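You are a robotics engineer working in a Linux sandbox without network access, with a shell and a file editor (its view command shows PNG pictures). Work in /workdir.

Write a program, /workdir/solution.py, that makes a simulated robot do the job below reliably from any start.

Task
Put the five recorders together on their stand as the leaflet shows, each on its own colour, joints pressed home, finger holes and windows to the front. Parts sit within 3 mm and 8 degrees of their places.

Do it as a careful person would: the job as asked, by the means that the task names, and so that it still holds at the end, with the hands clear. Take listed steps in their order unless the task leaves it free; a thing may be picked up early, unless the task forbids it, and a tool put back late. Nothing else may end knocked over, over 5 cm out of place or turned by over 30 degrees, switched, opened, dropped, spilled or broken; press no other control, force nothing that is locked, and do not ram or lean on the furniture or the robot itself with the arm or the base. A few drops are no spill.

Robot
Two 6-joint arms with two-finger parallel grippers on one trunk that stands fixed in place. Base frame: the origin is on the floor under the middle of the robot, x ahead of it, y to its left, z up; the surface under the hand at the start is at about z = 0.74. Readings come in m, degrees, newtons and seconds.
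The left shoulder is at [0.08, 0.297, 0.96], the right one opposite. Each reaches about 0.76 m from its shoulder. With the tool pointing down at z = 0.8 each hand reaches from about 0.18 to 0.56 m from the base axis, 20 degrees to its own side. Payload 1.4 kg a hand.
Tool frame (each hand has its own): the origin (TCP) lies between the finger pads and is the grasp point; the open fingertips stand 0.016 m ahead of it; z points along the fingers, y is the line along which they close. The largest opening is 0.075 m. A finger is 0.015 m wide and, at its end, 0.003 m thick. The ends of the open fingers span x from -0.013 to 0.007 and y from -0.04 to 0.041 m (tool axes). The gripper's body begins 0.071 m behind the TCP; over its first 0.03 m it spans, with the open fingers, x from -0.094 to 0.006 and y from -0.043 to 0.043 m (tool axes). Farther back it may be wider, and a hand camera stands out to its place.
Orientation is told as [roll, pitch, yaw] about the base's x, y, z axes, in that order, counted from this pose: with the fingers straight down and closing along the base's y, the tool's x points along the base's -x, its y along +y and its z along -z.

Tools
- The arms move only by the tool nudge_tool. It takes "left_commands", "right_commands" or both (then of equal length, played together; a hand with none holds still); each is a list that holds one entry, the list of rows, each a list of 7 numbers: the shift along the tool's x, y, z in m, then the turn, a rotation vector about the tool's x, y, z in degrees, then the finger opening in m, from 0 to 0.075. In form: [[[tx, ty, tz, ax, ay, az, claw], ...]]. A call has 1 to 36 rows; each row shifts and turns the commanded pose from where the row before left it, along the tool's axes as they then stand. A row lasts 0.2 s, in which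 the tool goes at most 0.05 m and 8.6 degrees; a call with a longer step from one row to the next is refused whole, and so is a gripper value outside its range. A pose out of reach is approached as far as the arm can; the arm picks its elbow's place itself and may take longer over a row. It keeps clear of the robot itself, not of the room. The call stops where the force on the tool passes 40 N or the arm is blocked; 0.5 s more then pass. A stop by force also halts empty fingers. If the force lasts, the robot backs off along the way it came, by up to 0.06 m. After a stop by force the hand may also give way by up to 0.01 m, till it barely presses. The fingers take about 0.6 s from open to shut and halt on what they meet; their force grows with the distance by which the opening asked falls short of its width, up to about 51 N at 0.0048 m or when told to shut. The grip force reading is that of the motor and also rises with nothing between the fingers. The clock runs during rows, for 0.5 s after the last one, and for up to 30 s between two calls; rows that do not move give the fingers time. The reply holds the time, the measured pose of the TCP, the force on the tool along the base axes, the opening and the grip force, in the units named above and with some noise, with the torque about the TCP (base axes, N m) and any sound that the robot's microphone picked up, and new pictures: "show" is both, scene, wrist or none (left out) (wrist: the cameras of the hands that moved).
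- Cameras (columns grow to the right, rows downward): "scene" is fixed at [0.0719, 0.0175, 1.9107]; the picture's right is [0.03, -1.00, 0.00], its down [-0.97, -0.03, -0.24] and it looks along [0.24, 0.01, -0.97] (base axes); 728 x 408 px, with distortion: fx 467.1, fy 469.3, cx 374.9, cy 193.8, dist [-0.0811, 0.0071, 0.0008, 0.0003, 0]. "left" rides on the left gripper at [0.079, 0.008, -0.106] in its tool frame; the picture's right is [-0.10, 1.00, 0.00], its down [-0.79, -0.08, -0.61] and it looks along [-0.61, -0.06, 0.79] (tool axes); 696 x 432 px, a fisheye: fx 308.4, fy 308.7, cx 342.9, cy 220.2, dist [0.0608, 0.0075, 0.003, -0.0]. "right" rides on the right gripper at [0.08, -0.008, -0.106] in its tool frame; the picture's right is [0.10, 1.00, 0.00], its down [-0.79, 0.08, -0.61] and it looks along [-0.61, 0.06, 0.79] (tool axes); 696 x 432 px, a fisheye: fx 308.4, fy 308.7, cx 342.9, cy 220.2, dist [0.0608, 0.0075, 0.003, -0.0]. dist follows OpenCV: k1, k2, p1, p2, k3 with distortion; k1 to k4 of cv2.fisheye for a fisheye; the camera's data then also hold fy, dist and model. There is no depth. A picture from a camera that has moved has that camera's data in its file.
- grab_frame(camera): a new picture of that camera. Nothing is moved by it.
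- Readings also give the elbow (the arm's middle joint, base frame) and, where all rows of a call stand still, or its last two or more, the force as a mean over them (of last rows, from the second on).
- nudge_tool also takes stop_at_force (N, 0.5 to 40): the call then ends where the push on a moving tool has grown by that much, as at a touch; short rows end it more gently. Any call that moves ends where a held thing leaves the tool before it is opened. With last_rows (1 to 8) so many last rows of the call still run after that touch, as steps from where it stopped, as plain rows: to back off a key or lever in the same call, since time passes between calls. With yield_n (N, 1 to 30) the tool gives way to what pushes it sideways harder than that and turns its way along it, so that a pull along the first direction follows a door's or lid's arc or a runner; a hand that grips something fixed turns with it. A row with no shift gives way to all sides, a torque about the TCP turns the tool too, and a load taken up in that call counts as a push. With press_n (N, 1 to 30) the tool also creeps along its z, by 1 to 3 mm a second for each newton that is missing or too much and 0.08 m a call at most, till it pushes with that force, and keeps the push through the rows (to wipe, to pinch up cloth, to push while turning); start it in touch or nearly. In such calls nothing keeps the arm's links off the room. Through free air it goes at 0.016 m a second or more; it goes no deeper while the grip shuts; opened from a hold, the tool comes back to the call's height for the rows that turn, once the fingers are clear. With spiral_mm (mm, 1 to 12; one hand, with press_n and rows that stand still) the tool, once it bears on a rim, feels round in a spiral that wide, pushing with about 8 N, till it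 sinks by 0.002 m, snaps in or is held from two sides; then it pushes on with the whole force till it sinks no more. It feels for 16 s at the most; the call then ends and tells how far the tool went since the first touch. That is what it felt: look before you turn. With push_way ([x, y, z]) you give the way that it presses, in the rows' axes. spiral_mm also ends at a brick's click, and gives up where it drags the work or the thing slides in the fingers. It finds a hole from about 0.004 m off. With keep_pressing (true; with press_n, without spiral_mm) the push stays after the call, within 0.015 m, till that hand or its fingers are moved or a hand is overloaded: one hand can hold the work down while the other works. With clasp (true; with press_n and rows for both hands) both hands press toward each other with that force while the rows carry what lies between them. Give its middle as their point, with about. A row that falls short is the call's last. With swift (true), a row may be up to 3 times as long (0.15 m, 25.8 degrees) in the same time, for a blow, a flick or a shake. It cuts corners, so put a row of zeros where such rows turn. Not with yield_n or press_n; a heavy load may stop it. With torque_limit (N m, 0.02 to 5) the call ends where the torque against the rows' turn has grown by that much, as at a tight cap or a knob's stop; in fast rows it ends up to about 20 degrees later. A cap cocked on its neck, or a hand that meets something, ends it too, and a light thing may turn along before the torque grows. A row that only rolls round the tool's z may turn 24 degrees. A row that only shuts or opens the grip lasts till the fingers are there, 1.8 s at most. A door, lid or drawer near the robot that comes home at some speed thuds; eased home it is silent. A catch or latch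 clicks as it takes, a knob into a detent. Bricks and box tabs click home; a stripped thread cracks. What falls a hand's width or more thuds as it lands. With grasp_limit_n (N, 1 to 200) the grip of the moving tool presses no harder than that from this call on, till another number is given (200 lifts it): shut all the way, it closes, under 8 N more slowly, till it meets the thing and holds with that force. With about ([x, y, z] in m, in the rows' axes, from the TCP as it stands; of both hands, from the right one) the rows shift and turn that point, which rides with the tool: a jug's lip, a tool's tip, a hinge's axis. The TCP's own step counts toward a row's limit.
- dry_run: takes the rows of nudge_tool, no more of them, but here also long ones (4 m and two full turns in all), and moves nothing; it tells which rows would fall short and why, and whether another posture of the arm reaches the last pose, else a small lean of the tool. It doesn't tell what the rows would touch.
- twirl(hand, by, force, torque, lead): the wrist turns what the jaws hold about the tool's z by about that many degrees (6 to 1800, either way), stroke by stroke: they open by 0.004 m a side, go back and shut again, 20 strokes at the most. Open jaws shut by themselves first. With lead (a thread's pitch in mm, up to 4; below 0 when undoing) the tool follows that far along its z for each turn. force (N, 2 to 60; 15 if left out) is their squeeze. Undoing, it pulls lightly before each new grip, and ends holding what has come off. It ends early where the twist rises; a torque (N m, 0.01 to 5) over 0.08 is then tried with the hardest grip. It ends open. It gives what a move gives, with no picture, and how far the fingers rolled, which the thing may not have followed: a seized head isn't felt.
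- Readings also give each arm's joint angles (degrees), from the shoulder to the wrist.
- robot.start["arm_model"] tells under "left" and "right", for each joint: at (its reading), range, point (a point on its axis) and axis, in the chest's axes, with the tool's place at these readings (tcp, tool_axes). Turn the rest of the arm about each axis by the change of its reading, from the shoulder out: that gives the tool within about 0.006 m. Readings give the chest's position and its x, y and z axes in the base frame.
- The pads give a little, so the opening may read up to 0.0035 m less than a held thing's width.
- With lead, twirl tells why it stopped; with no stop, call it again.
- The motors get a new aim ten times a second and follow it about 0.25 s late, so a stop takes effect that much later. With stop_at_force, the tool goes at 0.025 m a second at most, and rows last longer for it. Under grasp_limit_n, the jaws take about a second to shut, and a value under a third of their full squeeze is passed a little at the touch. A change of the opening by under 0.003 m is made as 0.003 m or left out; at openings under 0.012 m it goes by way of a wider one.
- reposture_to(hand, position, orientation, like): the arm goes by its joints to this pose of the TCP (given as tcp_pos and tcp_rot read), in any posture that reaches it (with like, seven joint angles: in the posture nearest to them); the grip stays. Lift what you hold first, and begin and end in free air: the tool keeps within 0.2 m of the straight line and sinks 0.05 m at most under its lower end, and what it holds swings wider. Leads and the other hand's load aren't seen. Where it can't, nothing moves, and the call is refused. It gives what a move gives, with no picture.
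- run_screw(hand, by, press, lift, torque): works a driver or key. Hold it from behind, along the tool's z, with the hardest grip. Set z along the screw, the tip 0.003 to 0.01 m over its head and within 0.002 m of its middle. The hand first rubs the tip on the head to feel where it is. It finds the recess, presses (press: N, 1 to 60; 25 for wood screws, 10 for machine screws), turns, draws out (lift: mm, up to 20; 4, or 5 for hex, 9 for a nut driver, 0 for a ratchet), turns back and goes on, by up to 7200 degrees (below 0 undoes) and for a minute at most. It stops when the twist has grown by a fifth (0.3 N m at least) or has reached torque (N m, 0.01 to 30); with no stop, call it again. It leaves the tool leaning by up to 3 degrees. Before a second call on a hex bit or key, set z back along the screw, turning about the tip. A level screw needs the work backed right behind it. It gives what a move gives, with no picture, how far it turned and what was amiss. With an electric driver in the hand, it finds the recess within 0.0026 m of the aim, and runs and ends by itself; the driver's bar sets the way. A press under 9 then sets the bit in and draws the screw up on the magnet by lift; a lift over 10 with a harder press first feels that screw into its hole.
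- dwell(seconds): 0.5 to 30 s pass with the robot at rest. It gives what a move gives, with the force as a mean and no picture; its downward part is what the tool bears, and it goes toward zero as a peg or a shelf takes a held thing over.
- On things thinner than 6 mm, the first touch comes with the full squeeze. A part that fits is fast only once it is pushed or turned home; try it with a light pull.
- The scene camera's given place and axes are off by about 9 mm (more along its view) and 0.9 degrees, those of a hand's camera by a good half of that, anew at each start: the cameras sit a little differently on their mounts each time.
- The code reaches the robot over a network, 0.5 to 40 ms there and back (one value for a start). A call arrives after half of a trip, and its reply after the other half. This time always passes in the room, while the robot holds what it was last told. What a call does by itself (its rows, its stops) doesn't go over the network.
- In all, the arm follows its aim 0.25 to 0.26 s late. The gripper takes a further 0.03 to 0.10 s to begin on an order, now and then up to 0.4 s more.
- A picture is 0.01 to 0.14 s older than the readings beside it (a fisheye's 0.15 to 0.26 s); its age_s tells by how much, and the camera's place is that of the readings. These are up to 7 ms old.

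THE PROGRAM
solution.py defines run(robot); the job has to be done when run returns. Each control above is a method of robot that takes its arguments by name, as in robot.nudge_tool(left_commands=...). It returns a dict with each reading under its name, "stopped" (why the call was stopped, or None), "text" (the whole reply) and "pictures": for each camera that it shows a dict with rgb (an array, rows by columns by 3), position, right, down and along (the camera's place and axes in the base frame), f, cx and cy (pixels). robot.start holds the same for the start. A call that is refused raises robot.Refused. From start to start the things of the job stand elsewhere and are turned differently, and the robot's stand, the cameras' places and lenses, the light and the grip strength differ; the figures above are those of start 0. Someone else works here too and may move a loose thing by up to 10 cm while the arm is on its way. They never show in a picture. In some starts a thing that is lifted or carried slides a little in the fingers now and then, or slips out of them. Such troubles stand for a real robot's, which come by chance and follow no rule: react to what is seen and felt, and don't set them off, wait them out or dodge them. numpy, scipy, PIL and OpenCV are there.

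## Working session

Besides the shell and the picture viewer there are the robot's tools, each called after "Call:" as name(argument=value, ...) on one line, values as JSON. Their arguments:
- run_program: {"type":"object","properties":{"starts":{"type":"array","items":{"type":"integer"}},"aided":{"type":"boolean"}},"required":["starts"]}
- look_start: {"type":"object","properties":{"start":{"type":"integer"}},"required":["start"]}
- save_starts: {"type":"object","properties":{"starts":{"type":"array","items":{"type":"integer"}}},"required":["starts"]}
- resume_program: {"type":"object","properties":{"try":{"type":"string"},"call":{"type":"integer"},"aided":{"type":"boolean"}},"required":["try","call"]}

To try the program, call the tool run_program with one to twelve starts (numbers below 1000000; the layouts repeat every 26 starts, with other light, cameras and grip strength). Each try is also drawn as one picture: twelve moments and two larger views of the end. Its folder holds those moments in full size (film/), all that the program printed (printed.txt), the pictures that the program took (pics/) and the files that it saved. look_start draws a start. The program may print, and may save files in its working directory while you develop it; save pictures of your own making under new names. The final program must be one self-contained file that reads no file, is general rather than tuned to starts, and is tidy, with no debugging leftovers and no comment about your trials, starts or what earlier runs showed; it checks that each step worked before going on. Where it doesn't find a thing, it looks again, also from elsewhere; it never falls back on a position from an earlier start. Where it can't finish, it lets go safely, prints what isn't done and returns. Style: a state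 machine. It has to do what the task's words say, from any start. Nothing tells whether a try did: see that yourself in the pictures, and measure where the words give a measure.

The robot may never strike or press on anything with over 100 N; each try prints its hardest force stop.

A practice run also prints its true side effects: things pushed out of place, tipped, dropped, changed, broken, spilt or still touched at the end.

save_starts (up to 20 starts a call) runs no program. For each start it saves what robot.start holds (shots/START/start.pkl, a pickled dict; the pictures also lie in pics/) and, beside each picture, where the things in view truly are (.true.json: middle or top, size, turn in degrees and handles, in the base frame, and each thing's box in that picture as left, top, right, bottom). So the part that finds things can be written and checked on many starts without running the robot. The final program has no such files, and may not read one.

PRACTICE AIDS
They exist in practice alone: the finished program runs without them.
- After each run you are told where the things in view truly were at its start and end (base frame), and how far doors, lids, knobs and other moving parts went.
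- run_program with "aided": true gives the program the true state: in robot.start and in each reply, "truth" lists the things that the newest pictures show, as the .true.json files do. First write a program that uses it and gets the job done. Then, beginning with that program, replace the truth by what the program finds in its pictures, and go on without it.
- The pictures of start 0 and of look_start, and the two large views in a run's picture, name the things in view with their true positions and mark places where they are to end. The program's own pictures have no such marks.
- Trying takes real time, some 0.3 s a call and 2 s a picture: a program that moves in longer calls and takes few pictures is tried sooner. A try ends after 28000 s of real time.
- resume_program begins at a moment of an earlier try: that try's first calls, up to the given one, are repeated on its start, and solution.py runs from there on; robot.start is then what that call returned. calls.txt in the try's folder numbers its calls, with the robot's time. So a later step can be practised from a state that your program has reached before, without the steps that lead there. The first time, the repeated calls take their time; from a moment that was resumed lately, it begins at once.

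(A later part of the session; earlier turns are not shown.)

```bash
cd /workdir; ls; ls runs | tail -20; python dev/sm.py 038; df -h . | tail -1
```

```text
__pycache__
dev
mem.txt
pics
runs
shots
solution.py
src
start0
store
036_start55
037_start32
037_start33
037_start34
037_start37
037_start38
037_start39
037_start41
037_start46
037_start72
038_start42
038_start43
038_start45
038_start47
038_start48
038_start50
038_start51
038_start52
038_start53
038_start54
== 038_start42 ['719', 'REPORT'] blh44 ref64 crf95 brf123 blf144 grf168 reb227 crb270 brb307 blb331 grb363 reh398 crh463 brh527 blh600 grh631 reh703
   638 grasp (green head): the hand doesn't get there
== 038_start43 ['659', 'REPORT'] ref44 crf85 brf105 blf137 grf174 reb193 crb220 brb252 blb282 grb312 reh349 crh426 brh467 blh527 grh580 reh645

== 038_start45 ['777', 'REPORT'] ref44 crf81 brf104 blf142 grf192 reb242 crb278 brb317 blb357 grb393 reh436 crh504 brh545 blh627 grh696
   454 LOCATE reh
== 038_start47 ['759', 'REPORT'] brh44 ref64 crf85 brf116 blf171 grf194 reb219 crb250 brb295 brf319 brb322 blb338 grb371 grf395 reh397 grf408 grb410 reh433 crh480 brh592 blh631 grh696
   397 LOCATE reh
== 038_start48 ['779', 'REPORT'] grh44 ref61 crf113 brf134 blf176 grf215 reb242 crb278 brb317 blb357 grb392 reh421 crh479 brh539 blh612 grh682 crh766 brh776

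== 038_start50 ['722', 'PRINT'] ref44 crf72 brf123 blf177 grf200 reb233 crb261 brb289 blb317 grb353 reh381 crh423 brh502 blh543 grh599 crh661 brh670
   384 LOCATE reh
   471 insert (cream head): it has missed the tenon
   693 LOCATE brh
   722 Not done: the brown head is not in its place
== 038_start51 ['865', 'REPORT'] ref44 crf65 brf104 blf147 grf185 reb235 crb283 brb327 blb374 grb404 reh436 crh485 brh536 blh665 grh760
   539 LOCATE brh
   600 insert (brown head): it has missed the tenon
   616 insert (brown head): it has missed the tenon
   715 insert (blue head): it has missed the tenon
   725 insert (blue head): it has missed the tenon
== 038_start52 ['688', 'REPORT'] ref44 crf72 brf96 blf136 grf161 reb194 crb234 brb271 blb301 grb347 reh380 crh461 brh514 blh569 grh616

== 038_start53 ['693', 'REPORT'] ref44 crf85 brf112 blf138 grf185 reb222 crb254 brb286 blb327 grb357 reh389 crh453 brh509 blh563 grh626

== 038_start54 ['700', 'REPORT'] ref44 crf69 brf90 blf117 grf148 reb182 crb213 brb242 blb282 grb318 reh347 crh425 brh497 blh543 grh607 brh687 blh690
   258 insert (brown body): it doesn't slide on
/dev/vda        252G  7.5G   74G  10% /
```

```bash
cd /workdir; wc -l src/*.py
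```

```text
    13 src/00_head.py
   162 src/10_geometry.py
   140 src/15_parts.py
   174 src/20_arm.py
   141 src/25_rig.py
    80 src/30_view.py
   116 src/35_calibration.py
   185 src/40_fitting.py
    82 src/45_search.py
   314 src/50_scene.py
   127 src/55_room.py
   223 src/60_plan.py
    70 src/70_pilot.py
   419 src/80_job.py
  2246 total
```

```bash
cd /workdir; cat src/80_job.py
```

```text
# ------------------------------------------------------------- state machine

# Poses of the left hand to look from: x, y, z, heading, lean, roll. The right hand does the round the other way.
ROUND = [(0.25, 0.6, 1.0, 0, 50, 20), (0.25, 0.6, 1.0, -10, 20, 30), (0.55, 0.55, 1.05, -20, 50, 30),
         (0.45, 0.6, 1.0, -30, 50, 0), (0.5, 0.35, 1.0, -60, 50, 30), (0.45, 0.15, 1.0, -80, 20, 10),
         (0.5, 0.15, 1.05, 20, 30, -10), (0.4, 0.2, 1.0, 50, 30, -30), (0.3, 0.15, 1.0, 30, 10, -10),
         (0.2, 0.15, 1.0, 0, 50, -10), (0.45, 0.15, 1.0, 30, 50, 0), (0.2, 0.15, 1.0, -30, 40, 20),
         (0.2, 0.25, 1.0, -50, 30, 20)]
STRETCH = [(0.25, 0.5, 1.0, 0, 10, -30), (0.55, 0.15, 1.05, -50, 90, -80), (0.45, 0.25, 1.05, 0, 80, 30),
           (0.55, 0.25, 1.1, 20, 90, 60), (0.5, 0.1, 1.2, -70, 70, -60), (0.5, 0.3, 1.0, -60, 50, -100),
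           (0.5, 0.1, 1.05, -70, 80, -30), PARK]
PATIENCE = 20                                                     # plans and hitches spent on a part in one stage


class Job:
    """Each state is a method that returns the next state."""

    def __init__(self, robot):
        self.rig, self.scene = Rig(robot), Scene()
        self.pilot = Pilot(self.rig, self.scene)
        self.tours = [[arm.posture(*stop) for stop in ROUND[::arm.sign] + STRETCH] for arm in self.rig.arms]
        self.views, self.points = [], None
        stages = [("head", self.foresee), ("foot", self.plan), ("head", self.foresee), ("body", self.plan),
                  ("head", self.plan), ("head", self.review), ("foot", self.plan), ("body", self.plan),
                  ("head", self.plan)]
        self.agenda = [(self.scene.of_kind(kind), state) for kind, state in stages]
        self.part, self.move, self.missing = None, None, []
        self.effort, self.shunned = Counter(), defaultdict(list)
        self.reached_in = False                                   # whether the fingers are beside a resting part

    def run(self, state):
        while state:
            state = self.step(state)

    def step(self, state):
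        try:
            return state()
        except (Hitch, ValueError, self.rig.robot.Refused) as hitch:
            print(f"{state.__name__} ({self.part or 'table'}): {hitch}")
            self.effort[self.part] += 1
            if self.part is None:
                return self.calibrate if self.effort[None] < 3 else self.report
            return self.recover if self.effort[self.part] < 2 * PATIENCE else self.report

    def calibrate(self):
        """Looks at the table from all round, and learns from that how arms and cameras truly stand."""
        arms, self.views = self.rig.arms, []
        higher = np.eye(6)[1] * -2 * DEG * self.effort[None]
        for arm in arms:
            arm.opening = AJAR
        for stops in zip(*self.tours):
            self.rig.glide({arm: [stop + higher] for arm, stop in zip(arms, stops)})
            self.views += self.rig.look(*arms)
        self.points = calibrate(arms, self.views)
        for arm in arms:
            balance_colours(arm, self.views)
        return self.survey

    def survey(self):
        """Finds the things, levels the model on them, and finds them once more."""
        scene, views = self.scene, self.views
        for _ in range(2):
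            votes = Votes(views)
            scene.find_leaflet(self.points)
            scene.find_stand(votes, views)
            scene.find(scene.pieces, votes, views)
            motion = scene.slope()
            self.points = carry(motion, self.points)
            for arm in self.rig.arms:
                arm.base = motion @ arm.base
            for view in views:
                view.place(motion @ view.pose)
            for part in scene.known:
                part.place = motion @ part.place
        self.missing = [part for part in scene.pieces if part.place is None]
        if len(self.missing) > 3:
            raise Hitch("too few parts are seen")
        scene.find_supports()
        for part in scene.known:
            face(part, scene.nearest(part, views, 10), scene.besides(part))
        self.views = []
        return self.select

    def select(self):
        """Turns to the next part, in the leaflet's order."""
        scene = self.scene
        if self.missing:
            self.part = self.missing[0]
            return self.locate
        for parts, state in self.agenda:
            while parts:
                self.part = part = parts[0]
                if part.place is not None and self.effort[part] < PATIENCE and (state != self.plan or scene.due(part)):
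                    return state
                del self.effort[parts.pop(0)]
        return self.finish

    @property
    def queue(self):
        """The parts that are left in the present stage."""
        return next(parts for parts, _ in self.agenda if parts)

    def foresee(self):
        """Plans to bring a head nearer now if the growing recorders would bar the way to it."""
        scene, part = self.scene, self.part
        to_come = [replace(other, place=scene.due_pose(other)).solid for other in scene.pieces if other is not part]
        planner = Planner(scene, self.rig.arms, part, self.shunned[part], to_come)
        move = planner.costs(planner.source, planner.later_rooms).min() > AWKWARD and planner.plan(to_table=True)
        if move and self.effort[part] < PATIENCE / 3:
            self.move = move
            self.effort[part] += 1
            return self.approach
        self.queue.pop(0)
        return self.select

    def plan(self):
        """Chooses the part's next move; a part that can't be taken yet waits for the others of its kind."""
        part, queue = self.part, self.queue
        self.effort[part] += 1
        planner = Planner(self.scene, self.rig.arms, part, self.shunned[part])
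        move = self.effort[part] <= PATIENCE and planner.plan() or part.holder and planner.plan_to_let_go()
        if move:
            self.move = move
            return self.transport if part.holder else self.approach
        self.effort[part] += PATIENCE // 4
        queue.append(queue.pop(0))
        return self.select

    def approach(self):
        """Brings the open hand close, and makes sure that things are as planned for."""
        part, move, arm = self.part, self.move, self.move.arm
        fault = self.scene.fault(part)
        self.pilot.reach(arm, part.pose @ move.grasp @ frame(-STANDOFF * Z), move.opening)
        if not self.take_stock(self.rig.look(arm)):
            self.shunned[part].append((arm, part.pose @ move.grasp))
            return self.select
        shift, turned = distance(move.source.pose @ move.grasp, part.pose @ move.grasp)
        as_planned = shift < 0.006 and (turned < 8 * DEG or not part.faced) and self.scene.fault(part) == fault
        return self.grasp if as_planned and not self.missing else self.select

    def take_stock(self, views):
        """Updates the part at hand from new views, and notes what is missing; tells whether the part is seen."""
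        scene, part = self.scene, self.part
        found = scene.sight(part, views)
        self.missing = [other for other in scene.gone(views) if other is not part]
        if found:
            scene.face_stack(part, views)
        elif scene.nearest(part, views):
            self.missing.insert(0, part)
        return found

    def grasp(self):
        part, move, arm = self.part, self.move, self.move.arm
        tool = part.pose @ frame(rotation=turn(2, yaw(inverse(part.pose) @ move.source.pose))) @ move.grasp
        self.reached_in, self.rig.heard = True, ""
        self.rig.close_in(arm, tool)
        self.rig.jaws(arm, 0.0)
        if arm.width < 2 * part.shape.radius_at(move.grasp[2, 3]) - 0.005:
            raise Hitch("the fingers have missed it")
        for each in self.scene.stack(part):
            each.place, each.holder, each.sure = inverse(arm.tool) @ each.place, arm, each.sure and each.upright
        if self.is_stuck():
            return self.press
        return self.twist if part.upright and distance(move.source.pose, move.target.pose)[0] < 0.012 else self.lift

    def target_tool(self, height=0.0):
        """The tool's pose that holds the part at this height over its target."""
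        part, move = self.part, self.move
        pose = move.target.pose @ frame(rotation=turn(2, yaw(move.grasp @ part.place)))
        if move.target.mate:
            due = self.scene.due_pose(part)
            pose = due if move.last and part.faced else frame(due[:3, 3], pose[:3, :3])
        return frame(height * Z) @ pose @ inverse(part.place)

    def plan_is_stale(self):
        """Whether the part lies in the fingers too differently from what the move was planned for."""
        arm, (shift, turned) = self.move.arm, distance(self.move.grasp, inverse(self.part.place))
        angles = arm.solve(np.array([self.target_tool(), self.target_tool(self.move.target.depth + HEADROOM)]))
        if not self.part.faced:
            turned = np.linalg.norm(self.move.grasp[2, :3] - self.part.place[:3, 2])
        return shift > 0.008 or turned > 14 * DEG or joint_margin(angles - arm.offset).min() < 3 * DEG

    def is_to_be_pressed(self):
        return self.move.last and self.part.kind != "foot" and not self.part.joined

    def is_stuck(self):
        """Whether the part is a head so far down its tenon that it would take the body along if moved."""
        part, scene = self.part, self.scene
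        return (part.kind == "head" and not part.joined and scene.seated(part)
                and scene.off_nest(part)[2] < 0.85 * self.move.target.depth)

    def twist(self):
        """Turns the part where it stands, as far as there is room for."""
        part, move, arm = self.part, self.move, self.move.arm
        angle = wrap(yaw(self.target_tool() @ inverse(arm.tool)))
        tools = about(part.point(0), np.linspace(0, angle, int(abs(angle) / (4 * DEG)) + 2)) @ arm.tool
        room = Room(self.scene, arm, self.rig.other(arm), without=self.scene.stack(part))
        free = [np.isfinite(room.cost(arm.solve(tools @ frame(-back * Z)), move.opening, LEAST_GAP - 0.001, AMPLE))
                for back in (0, STANDOFF)]
        end = max(np.flatnonzero(np.cumprod(free[0]) * free[1]), default=0)
        if end:
            way = [*frame(0.003 * Z) @ tools[:end + 1], frame(-0.001 * Z) @ tools[end]]
            self.rig.follow(arm, arm.solve(np.array(way)))
        if end < len(tools) - 1:
            self.shunned[part].append((arm, tools[-1]))
            return self.release
        return self.match if self.is_to_be_pressed() else self.release

    def lift(self):
        """Raises the part till it is free, however it has slid in the fingers."""
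        part, arm, source = self.part, self.move.arm, self.move.source
        free = part.bottom + source.depth
        for _ in range(3):
            self.rig.slide(arm, frame((free + HEADROOM - part.bottom) * Z) @ arm.tool, 0.008)
            self.scene.gauge(part, self.rig.look(arm))
            if part.bottom > free + HEADROOM / 4:
                break
        return self.plan if self.plan_is_stale() else self.transport

    def transport(self):
        target, self.reached_in = self.move.target, False
        self.pilot.reach(self.move.arm, self.target_tool(target.depth + HEADROOM), 0.0)
        self.reached_in = True
        return self.align if target.mate else self.set_down

    def set_down(self):
        """Stands or lays the part on the table, to take it anew."""
        part, arm = self.part, self.move.arm
        if np.isfinite(self.move.cost):
            self.scene.gauge(part, self.rig.look(arm))
            if self.plan_is_stale():
                return self.plan
        self.rig.slide(arm, self.target_tool(HOVER), 0.005)
        self.rig.follow(arm, [arm.levelled(arm.angles, part.place[:3, 3], part.point(0)[2] - drop)
                              for drop in np.linspace(0, part.bottom - TABLE + 0.002, 4)[1:]])
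        return self.release

    def align(self):
        """Lines the part up over its mate, seen by its own hand's camera and from the side by the other."""
        part, arm, target = self.part, self.move.arm, self.move.target
        mate, mouth = target.mate, target.mate.point(1)
        side = unit(np.cross(Z, carry(arm.tool, arm.mount[:3, 3]) - mouth))

        def appeal(ways):
            return 2.5 * np.abs(ways @ side) - ways[:, 2] + 1.5 * np.minimum(ways @ mate.pose[:3, 0], 0.6)

        points = mouth + np.outer([-0.04, -0.02, 0, 0.01, 0.02, 0.04], Z)
        self.pilot.post([self.rig.other(arm)], points, 0.18, appeal, [part, mate])
        for _ in range(6):
            self.scene.gauge(part, self.rig.look(*self.rig.arms), mate)
            if self.plan_is_stale():
                return self.plan
            tip, mouth, hover = part.place[:3, 3], mate.point(1), self.target_tool(target.depth + HOVER)
            shift, turned = distance(arm.tool, hover)
            if shift > 0.008 or turned > 2.5 * DEG:
                self.rig.slide(arm, hover, 0.005)
            elif np.linalg.norm(arm.landing(tip, mouth[2])[0] - mouth) < 0.001:
                return self.insert
            self.rig.trim(arm, tip, mouth)
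        raise Hitch("it doesn't come into line")

    def insert(self):
        """Lowers the part into its mate, as far as it goes freely."""
        part, arm, target = self.part, self.move.arm, self.move.target
        self.rig.lower(arm, part.place[:3, 3], target.mate.point(1)[2] - 0.005)
        if part.kind == "head":
            self.scene.gauge(part, self.rig.look(*self.rig.arms), target.mate)
            if self.scene.off_nest(part)[2] > target.depth - 0.001:
                raise Hitch("it has missed the tenon")
            return self.press
        self.pilot.park(self.rig.other(arm))
        target.mate.sure = False                                  # the rubbing may spin it
        self.rig.slide(arm, self.target_tool(-0.0015 if part.kind == "foot" else 0.001), 0.004)
        if self.scene.off_nest(part)[2] > 0.005:
            raise Hitch("it doesn't slide on")
        return self.match if self.is_to_be_pressed() else self.release

    def match(self):
        """Makes sure that the holes are in line across the joint, before it is pressed."""
        part, arm, mate = self.part, self.move.arm, self.move.target.mate
        self.pilot.confront([self.rig.other(arm)], [mate, part])
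        for slack in np.array([2, 3, 4, 6]) * DEG:
            views = self.rig.look(*self.rig.arms)
            for each in (part, mate):
                self.scene.face_stack(each, views)
            if not mate.sure:
                mate.faced = False
                self.queue.insert(0, mate)
            if not (part.faced and mate.faced):
                break
            if abs(wrap(yaw(part.pose) - yaw(mate.pose))) < slack:
                return self.press
            if self.plan_is_stale():
                break
            self.rig.slide(arm, self.target_tool(0.003))
        self.pilot.park(self.rig.other(arm))
        return self.release

    def press(self):
        """Presses harder step by step, holding the part in line, till the joint snaps home."""
        arm, tool, aside = self.move.arm, self.target_tool(), np.zeros(3)
        self.pilot.park(self.rig.other(arm))
        for force in np.arange(6, PRESS + 5, 4):
            drift = (arm.tool - tool)[:3, 3] * [1, 1, 0]
            if "snap" in self.rig.heard or np.linalg.norm(drift) > 0.012:
                break
            aside -= 200 * drift
            self.rig.push(arm, tool, aside - force * Z)
        self.rig.push(arm, tool, np.zeros(3), 8)
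        if "snap" not in self.rig.heard:
            self.shunned[self.part].append((arm, tool))
        return self.release

    def release(self):
        part, arm = self.part, self.move.arm
        part.joined |= "snap" in self.rig.heard and part.kind != "foot"
        self.scene.let_go(part)
        self.rig.jaws(arm, self.move.opening)
        if self.reached_in:
            self.reached_in = False
            self.rig.slide(arm, arm.tool @ frame(-STANDOFF * Z))
        return self.check

    def check(self):
        """Looks whether the part has stayed where it was put."""
        part = self.part
        self.take_stock(self.rig.look(self.move.arm))
        matters = self.move.last or not part.faced or part.kind == "head" and part.upright
        return self.inspect if matters and not part.sure and not self.missing else self.select

    def inspect(self):
        """Looks at the part from the side on which its holes or window should be; at a head till that is seen."""
        part = self.part
        self.pilot.park(*self.rig.arms)
        self.take_stock(self.rig.look(self.pilot.confront(self.rig.arms, self.scene.stack(part))))
        if part.kind != "head" or part.sure or self.missing:
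            return self.select
        self.effort[part] += 1
        return self.inspect if self.effort[part] % 4 else self.select

    def review(self):
        """Goes over the finished recorders once more."""
        self.queue.pop(0)
        return self.inspect if self.scene.seated(self.part) else self.select

    def locate(self):
        """Looks for a missing part: first round where it was, then all over the table."""
        scene, part = self.scene, self.missing.pop(0)
        middles = [np.array([x, y, TABLE]) for x in (0.62, 0.33) for y in (-0.42, 0.42, 0)]
        haunts, span = [], 1.0
        if part.place is not None:
            middles.insert(0, part.point(0.5) * [1, 1, 0] + TABLE * Z)
            haunts, span = [part.place, scene.due_pose(part)], 0.12
        self.pilot.park(*self.rig.arms)
        self.pilot.unknown = [Solid(frame(middles[0]), (span, span, part.shape.length + BOARD_SIZE[2]))]
        try:
            for middle in middles:
                if scene.retrieve(part, haunts, middle, self.pilot.look_round(middle)):
                    break
        finally:
            self.pilot.unknown = []
        return self.select

    def recover(self):
        """Gets back to a known state after a hitch."""
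        scene, part, move = self.scene, self.part, self.move
        if move is None or move.part is not part:
            return self.select
        arm = move.arm
        if not part.holder:
            self.shunned[part].append((arm, move.source.pose @ move.grasp))
            return self.release if self.reached_in else self.select
        if arm.width < part.shape.radius and not (part.joined or scene.seated(part)):
            return self.lose
        if arm.width < part.shape.radius or part.joined or "snap" in self.rig.heard:
            return self.release
        if self.effort[part] > 1.5 * PATIENCE:
            return self.abandon
        mouth = scene.mate(part).point(1)
        self.shunned[part].append((arm, self.target_tool()))
        if self.is_stuck():
            return self.release
        if np.linalg.norm((part.point(0) - mouth)[:2]) < 0.02:
            self.rig.slide(arm, frame(max(mouth[2] + HEADROOM - part.bottom, 0) * Z) @ arm.tool, 0.008)
        return self.plan

    def lose(self):
        """Notes that the part has left the fingers, and must be sought below."""
        part, self.reached_in = self.part, False
        part.place, part.holder = frame((TABLE - part.bottom) * Z) @ part.pose, None
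        self.missing.insert(0, part)
        return self.select

    def abandon(self):
        """Lowers a part that can't be taken anywhere as far as there is room, to let go of it there."""
        arm, self.reached_in = self.move.arm, True
        room, tools = Room(self.scene, arm), frame(np.outer(np.arange(0, -0.4, -0.004), Z)) @ arm.tool
        angles = arm.solve(tools)
        gaps = room.gaps(room.balls(np.nan_to_num(angles), arm.width)).min(1)
        free = (gaps >= min(gaps[0], 0)) & (joint_margin(angles - arm.offset) > 2 * DEG)
        with suppress(Hitch):
            self.rig.slide(arm, tools[max(np.cumprod(free).sum() - 1, 0)], 0.006)
        return self.release

    def finish(self):
        self.pilot.park(*self.rig.arms)
        return self.report

    def report(self):
        for part in self.scene.pieces:
            if self.scene.fault(part):
                print(f"Not done: the {part} {self.scene.fault(part)}")


def run(robot):
    job = Job(robot)
    job.run(job.calibrate)
```

```bash
cd /workdir; cat src/50_scene.py
```

```text
# --------------------------------------------------------------------- scene

SEEN = 0.42                                                       # support from which a fit is believed
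GLIMPSED = 0.27                                                   # support that will do where a part is expected
CLEARLY = 0.07                                                    # more support that a freer fit must have


def loose(part, shift, rise, tilt):
    """The freedom, for fit(), of a part that rests somewhere. Only a head's outline tells its spin."""
    spin = 15 * shift if part.kind == "head" and not part.sure else 0.0001
    if part.upright:
        return frame(part.point(0)), [shift, shift, rise, tilt, tilt, spin]
    across = unit(np.cross(part.pose[:3, 2], Z))
    axes = np.column_stack([across, np.cross(part.pose[:3, 2], across), part.pose[:3, 2]])
    return frame(part.point(0.5), axes), [shift, rise, shift, tilt, 20 * shift, spin]


def gripped(part, shift):
    """The freedom, for fit(), of a part between the fingers."""
    axis = part.place[:3, 2]
    across = unit(np.cross(Y, axis))
    spin = 15 if part.kind == "head" and not part.sure else 0.01
    return (frame(rotation=np.column_stack([across, np.cross(axis, across), axis])),
            np.multiply([1, 0.5, 1, 15 if part.kind == "foot" else 8, 25, spin], shift))


class Scene:
    """What is known of the things on the table."""

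    def __init__(self):
        shapes = {(kind, small): Shape(kind, small) for kind in KINDS for small in (False, True)}
        self.parts = {(colour, kind): Part(colour, kind, shapes[kind, colour in SMALL], faced=kind in ("seat", "head"))
                      for kind in ("seat", "body", "head", "foot") for colour in COLOURS}
        self.fixtures = {"table": Solid(frame((0.5, 0, TABLE - 0.1)), (1, 2, 0.1)),
                         "plate": PLATE, "trunk": Solid(frame((-0.08, 0, 1.3)), 0.5 * Z, 0.05)}
        self.table_spots = np.zeros((0, 3))

    def of_kind(self, kind):
        return [self.parts[colour, kind] for colour in COLOURS]

    @property
    def pieces(self):
        return [part for part in self.parts.values() if part.kind != "seat"]

    @property
    def known(self):
        return [part for part in self.parts.values() if part.place is not None]

    def besides(self, part):
        return [other for other in self.known if other is not part]

    def mate(self, part):
        """What a part belongs on."""
        return self.parts[part.colour, KINDS[KINDS.index(part.kind) - 1]]

    def stack(self, part):
        """A part and those joined to it below."""
        return [part] + (self.stack(self.mate(part)) if part.joined else [])

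    def off_nest(self, part):
        """From where a part's lower end belongs to where it is."""
        mate = self.mate(part)
        return part.point(0) - carry(mate.pose, mate.shape.nest * Z)

    def seated(self, part):
        """Whether a part is on the one below it, and that on its peg; a head needn't be all the way down."""
        if part.kind == "seat":
            return True
        if part.place is None or part.pose[2, 2] < 0.99 or not self.seated(self.mate(part)):
            return False
        aside = np.linalg.norm((part.point(0) - self.parts[part.colour, "seat"].point(0))[:2])
        return aside < 0.011 and -0.007 < self.off_nest(part)[2] < (0.016 if part.kind == "head" else 0.007)

    def cover(self, part):
        """The part that sits on this one, or None."""
        return next((other for other in self.pieces if self.mate(other) is part and self.seated(other)), None)

    def due(self, part):
        """Whether something is amiss with a part that can be put right now."""
        free = not (self.cover(part) and self.cover(part).joined)
        return self.fault(part) and free and self.seated(part if part.joined else self.mate(part))

    def turns(self, part):
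        """By how much a part and each of those joined to it are turned from the front."""
        front = yaw(self.parts[part.colour, "seat"].pose)
        return np.unwrap([wrap(yaw(each.pose) - front) for each in self.stack(part)])

    def off_front(self, part):
        return (self.turns(part).min() + self.turns(part).max()) / 2

    def fault(self, part):
        """What is still amiss with a part, or None. A recorder is trued up finely once it is whole."""
        if not self.seated(part):
            return "is not in its place"
        if not part.joined and part.kind != "foot":
            return "is not pressed home"
        askew = np.abs(self.turns(part)).max() > (4 if part.kind == "head" else 10) * DEG
        if not part.faced or askew and abs(self.off_front(part)) > 1.5 * DEG:
            return "does not face the front"
        return None

    def due_pose(self, part):
        """Where a part belongs: in line with the one below, and once joined to that, facing front with it."""
        mate = self.mate(part)
        if part.joined:
            return about(part.point(0), -self.off_front(part)) @ part.pose
        if not self.seated(mate):
            return self.due_pose(mate) @ frame(mate.shape.nest * Z)
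        facing = yaw(self.parts[part.colour, "seat"].pose) + self.off_front(mate)
        return frame(carry(mate.pose, mate.shape.nest * Z), turn(2, facing))

    def shown(self, part, view):
        """The share of a part that nothing hides in a view."""
        probes = carry(part.pose_in(view), np.outer(np.arange(0.1, 1, 0.2), Z) * part.shape.length)
        clear = in_sight(view, probes, self.besides(part))
        rays = probes + np.geomspace(0.06, 0.9, 12)[:, None, None] * (view.eye - probes)
        for solid in self.fixtures.values():
            clear &= (solid.distance(rays) > 0).all(0)
        return clear.mean()

    def nearest(self, part, views, count=7):
        """The closest views of a part."""
        views = sorted(views, key=lambda view: np.linalg.norm(view.eye - part.point(0.5)))
        return tuple(itertools.islice((view for view in views if self.shown(part, view) > 0.5), count))

    def let_go(self, part):
        """Notes that a part, with those joined to it, rests where it is."""
        for each in reversed(self.stack(part)):
            each.place, each.holder, each.sure = each.pose, None, False
            if self.seated(each):
                settling = self.off_nest(each) * [1, 1, each.joined or each.kind != "head"]
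                each.place = frame(each.point(0) - settling, turn(2, yaw(each.pose)))

    def glimpse(self, part, views, enough):
        """The pose in which some views show a resting part about where it should be, or None."""
        place = None
        for shift in (0.002, 0.007):
            trial = replace(part)
            support = fit({trial: loose(trial, shift, shift / 2, 3 * shift)}, views, self.known, 2 * shift)[0]
            if support > enough:
                enough, place = support + CLEARLY, trial.place
            if support > SEEN:
                break
        return place

    def sight(self, part, views):
        """Brings a resting part's pose up to date; tells whether the views show it about there."""
        place = self.glimpse(part, views, GLIMPSED + 0.03)
        if place is not None:
            for below in self.stack(part)[1:]:
                below.place = about(below.point(0), yaw(place) - yaw(part.pose)) @ below.place
            part.place = place
        return place is not None

    def face_stack(self, part, views):
        """Finds where a part and those joined to it face; a window can't be told from the fingers beside it."""
        stack = self.stack(part)
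        before = [each.place for each in stack]
        spins = {each: yaw(inverse(place) @ each.place) for each, place in zip(stack, before)
                 if not (each.kind == "head" and each.holder)
                 and face(each, views, self.besides(each), faintly=not part.joined)}
        for each, place in zip(stack, before):
            if part.joined and each not in spins:
                each.place, each.faced = place @ frame(rotation=turn(2, np.mean([*spins.values()] or 0))), True

    def gauge(self, part, views, mate=None):
        """Measures how a part lies in the fingers, and with that where its mate stands; a slip must show plainly."""
        axis = part.place[:3, 2]
        settled = [(0.002, frame()), (0.006, frame()), (0.006, twist([0, 0, 0, *np.cross(Y, axis) * axis[1]]))]
        slips = [*frame(np.outer([-0.012, 0.012, -0.024, -0.036], axis)), *frame(rotation=turn(1, [-0.35, 0.35]))]
        enough, best = GLIMPSED, None
        for number, (shift, slip) in enumerate(settled + [(0.006, slip) for slip in slips]):
            if number == len(settled):
                enough = max(enough, SEEN) + CLEARLY
            trials = [replace(part, place=slip @ part.place)] + ([replace(mate)] if mate else [])
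            slacks = {each: gripped(each, shift) if each.holder else loose(each, 0.002, 0.001, 0.01) for each in trials}
            support = fit(slacks, views, self.known, 2 * shift)
            if support[0] > enough and support.min() > GLIMPSED:
                enough, best = support[0] + CLEARLY, trials
                if support[0] > SEEN + CLEARLY:
                    break
        if not best:
            raise Hitch("it isn't seen in the fingers as it should be")
        for each, trial in zip((part, mate), best):
            each.place = trial.place
            self.face_stack(each, views)

    def gone(self, views):
        """The loose parts that these views should show and don't."""
        for part in self.known:
            if not part.holder and not self.seated(part):
                clear = [view for view in views
                         if np.linalg.norm(view.eye - part.point(0.5)) < 0.38 and self.shown(part, view) == 1]
                if clear and self.glimpse(part, clear, GLIMPSED) is None:
                    yield part

    def find_leaflet(self, points):
        """The leaflet is the plane on the table that bears most of the matched spots."""
        points = points[Solid(frame((0.72, 0, 0.93)), (0.28, 0.6, 0.17)).near(points, 0)]
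        if len(points) < 30:
            raise Hitch("no leaflet is seen")
        terms = np.column_stack([points[:, 1:], np.ones(len(points))])
        picks = DICE.integers(len(points), size=(300, 3))
        near = np.abs(points[:, 0] - (np.linalg.pinv(terms[picks]) @ points[picks, :1])[..., 0] @ terms.T) < 0.003
        near = near[near.sum(1).argmax()]
        back = unit(np.r_[1, -np.linalg.lstsq(terms[near], points[near, 0], rcond=None)[0][:2]])
        axes = np.column_stack([back, unit(np.cross(Z, back)), np.cross(back, unit(np.cross(Z, back)))])
        low, high = np.percentile(points[near] @ axes, [3, 97], axis=0) + LEAFLET_MARGINS
        pose, half = frame(axes @ (low + high) / 2, axes), (high - low) / 2
        self.fixtures["leaflet"] = Solid(pose, half)
        self.fixtures["prop"] = Solid(pose @ frame(0.055 * X), half + [0.055, -0.04, 0])

    def find_stand(self, votes, views):
        stand, seats = votes.stand(), self.of_kind("seat")
        for seat, spot in zip(seats, SEATS):
            seat.place = stand @ frame(spot)
        support = np.array([fit({seat: loose(seat, 0.01, 0.01, 0.001)}, self.nearest(seat, views), reach=0.012)[0]
                            for seat in seats])
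        if np.median(support) < 0.3:
            raise Hitch("the stand is not seen")
        spots = np.array([seat.point(0) for seat in seats])
        row = np.median([unit(b - a) for a, b in itertools.combinations(spots, 2)], axis=0)
        axes = turn(2, np.arctan2(-row[0], row[1]))
        stand = frame(np.median(spots - SEATS @ axes.T, axis=0), axes)
        for seat, spot in zip(seats, SEATS):
            seat.place = stand @ frame(spot)
        self.fixtures["stand"] = Solid(stand @ frame(-STAND_SIZE / 2 * Z), STAND_SIZE / 2)

    def find_supports(self):
        """The drying board's pegs are where bodies stand raised; there is table as far as things are on it."""
        for body in self.of_kind("body"):
            if body in self.known and body.upright and abs(body.point(0)[2] - TABLE - BOARD_SIZE[2]) < 0.008:
                half = BOARD_PEG / 2 * Z
                self.fixtures[f"peg of the {body}"] = Solid(frame(body.point(0) + half), half, 0.005)
        pegs = [solid.pose[:2, 3] for name, solid in self.fixtures.items() if name.startswith("peg")]
        if pegs:
            (x, y), (first, second), angle = cv2.minAreaRect(np.float32(pegs))
            axes = turn(2, (angle + 90 * (first < second)) * DEG)
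            self.fixtures["board"] = Solid(frame((x, y, TABLE + BOARD_SIZE[2] / 2), axes), BOARD_SIZE / 2)
        things = np.vstack([self.table_spots] + [part.point(0.5) for part in self.known])
        axes = [np.arange(low, high, 0.015) for low, high in zip(things.min(0)[:2], things.max(0)[:2])]
        self.table_spots = np.stack(np.meshgrid(*axes, TABLE), -1).reshape(-1, 3)

    def find(self, parts, votes, views):
        """Looks for parts wherever their colours show."""
        for part in parts:
            part.place = None
        for name in ("stand", "leaflet", "prop"):
            votes.strike(self.fixtures[name], 0.007)
        for part in self.known:
            votes.strike(part.solid, 0.004)
        for effort, part in itertools.product((3, 36), parts):
            if part.place is not None:
                continue
            guesses = [pose for _, pose in sorted(votes.guesses(part, 5), key=lambda guess: -guess[0])[:8]]
            for pose in (guesses[:1] + guesses[:3]) * 7:
                middle = frame(carry(pose, part.shape.length / 2 * Z))
                guesses.append(middle @ twist(DICE.normal(0, [0.012, 0.012, 0, 0, 0, 0.15])) @ inverse(middle) @ pose)
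            best = (SEEN + 0.15 / effort, None)
            for guess in guesses[:effort]:
                best = max([best, *self.try_out(part, guess, views)], key=lambda result: result[0])
                if best[0] > SEEN + 0.06:
                    break
            part.place = best[1]
            if part.place is not None:
                votes.strike(part.solid, 0.004)

    def retrieve(self, part, haunts, middle, views):
        """Seeks a missing part at some likely poses and round a spot on the table; tells whether it is found."""
        def haunted(enough):
            places = (self.glimpse(replace(part, place=haunt), views, enough) for haunt in haunts)
            return next((place for place in places if place is not None), None)

        part.place = haunted(SEEN)
        if part.place is None:
            part.faced, part.sure, part.doubt = part.kind == "head", False, 0.0
            self.find([part], Votes(views, np.clip(middle[:2] + [[-0.24], [0.24]], *TABLE_CORNERS)), views)
        if part.place is None:
            part.place = haunted(SEEN - CLEARLY)
        if part.place is None:
            return False
        part.joined = part.joined and self.seated(part)
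        self.face_stack(part, views)
        self.find_supports()
        return True

    def try_out(self, part, guess, views):
        """Fits from a guessed pose, both ways round if it is a lying one: their support and pose."""
        flipped = guess @ frame(part.shape.length * Z, turn(1, np.pi))
        for start in [guess] if guess[2, 2] > 0.9 else [guess, flipped]:
            trial = replace(part, place=start)
            near = self.nearest(trial, views)
            support = fit({trial: loose(trial, 0.01, 0.007, 0.05)}, near, self.known, 0.014)[0]
            apart = all(other.solid.distance(trial.point(0.5)) > 0.003 for other in self.known if other.kind != "seat")
            if not (apart and len(near) > 1 and support > GLIMPSED):
                continue
            yield support, trial.place
            for spin in AROUND[6::6] if part.kind == "head" else ():
                rolled = replace(trial, place=trial.place @ frame(rotation=turn(2, spin)))
                yield fit({rolled: loose(rolled, 0.007, 0.004, 0.02)}, near, self.known, 0.006)[0] - 0.02, rolled.place

    def slope(self):
        """The motion that lays the plane on which the parts rest onto the table's."""
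        floors = {"seat": STAND_SIZE[2], "body": BOARD_SIZE[2]}
        terms = np.array([[*part.point(0.5)[:2], 1] for part in self.known])
        heights = np.array([(part.point(0)[2] if part.upright else part.point(0.4)[2] - part.shape.radius)
                            - floors.get(part.kind, 0) - TABLE for part in self.known])
        weights = np.ones(len(terms))
        for _ in range(20):
            plane = np.linalg.lstsq(terms * weights[:, None], heights * weights, rcond=None)[0]
            weights = 1 / np.hypot(terms @ plane - heights, 0.001)
        return frame((TABLE - plane[2]) * Z) @ twist([0, 0, 0, -plane[1], plane[0], 0]) @ frame(-TABLE * Z)
```

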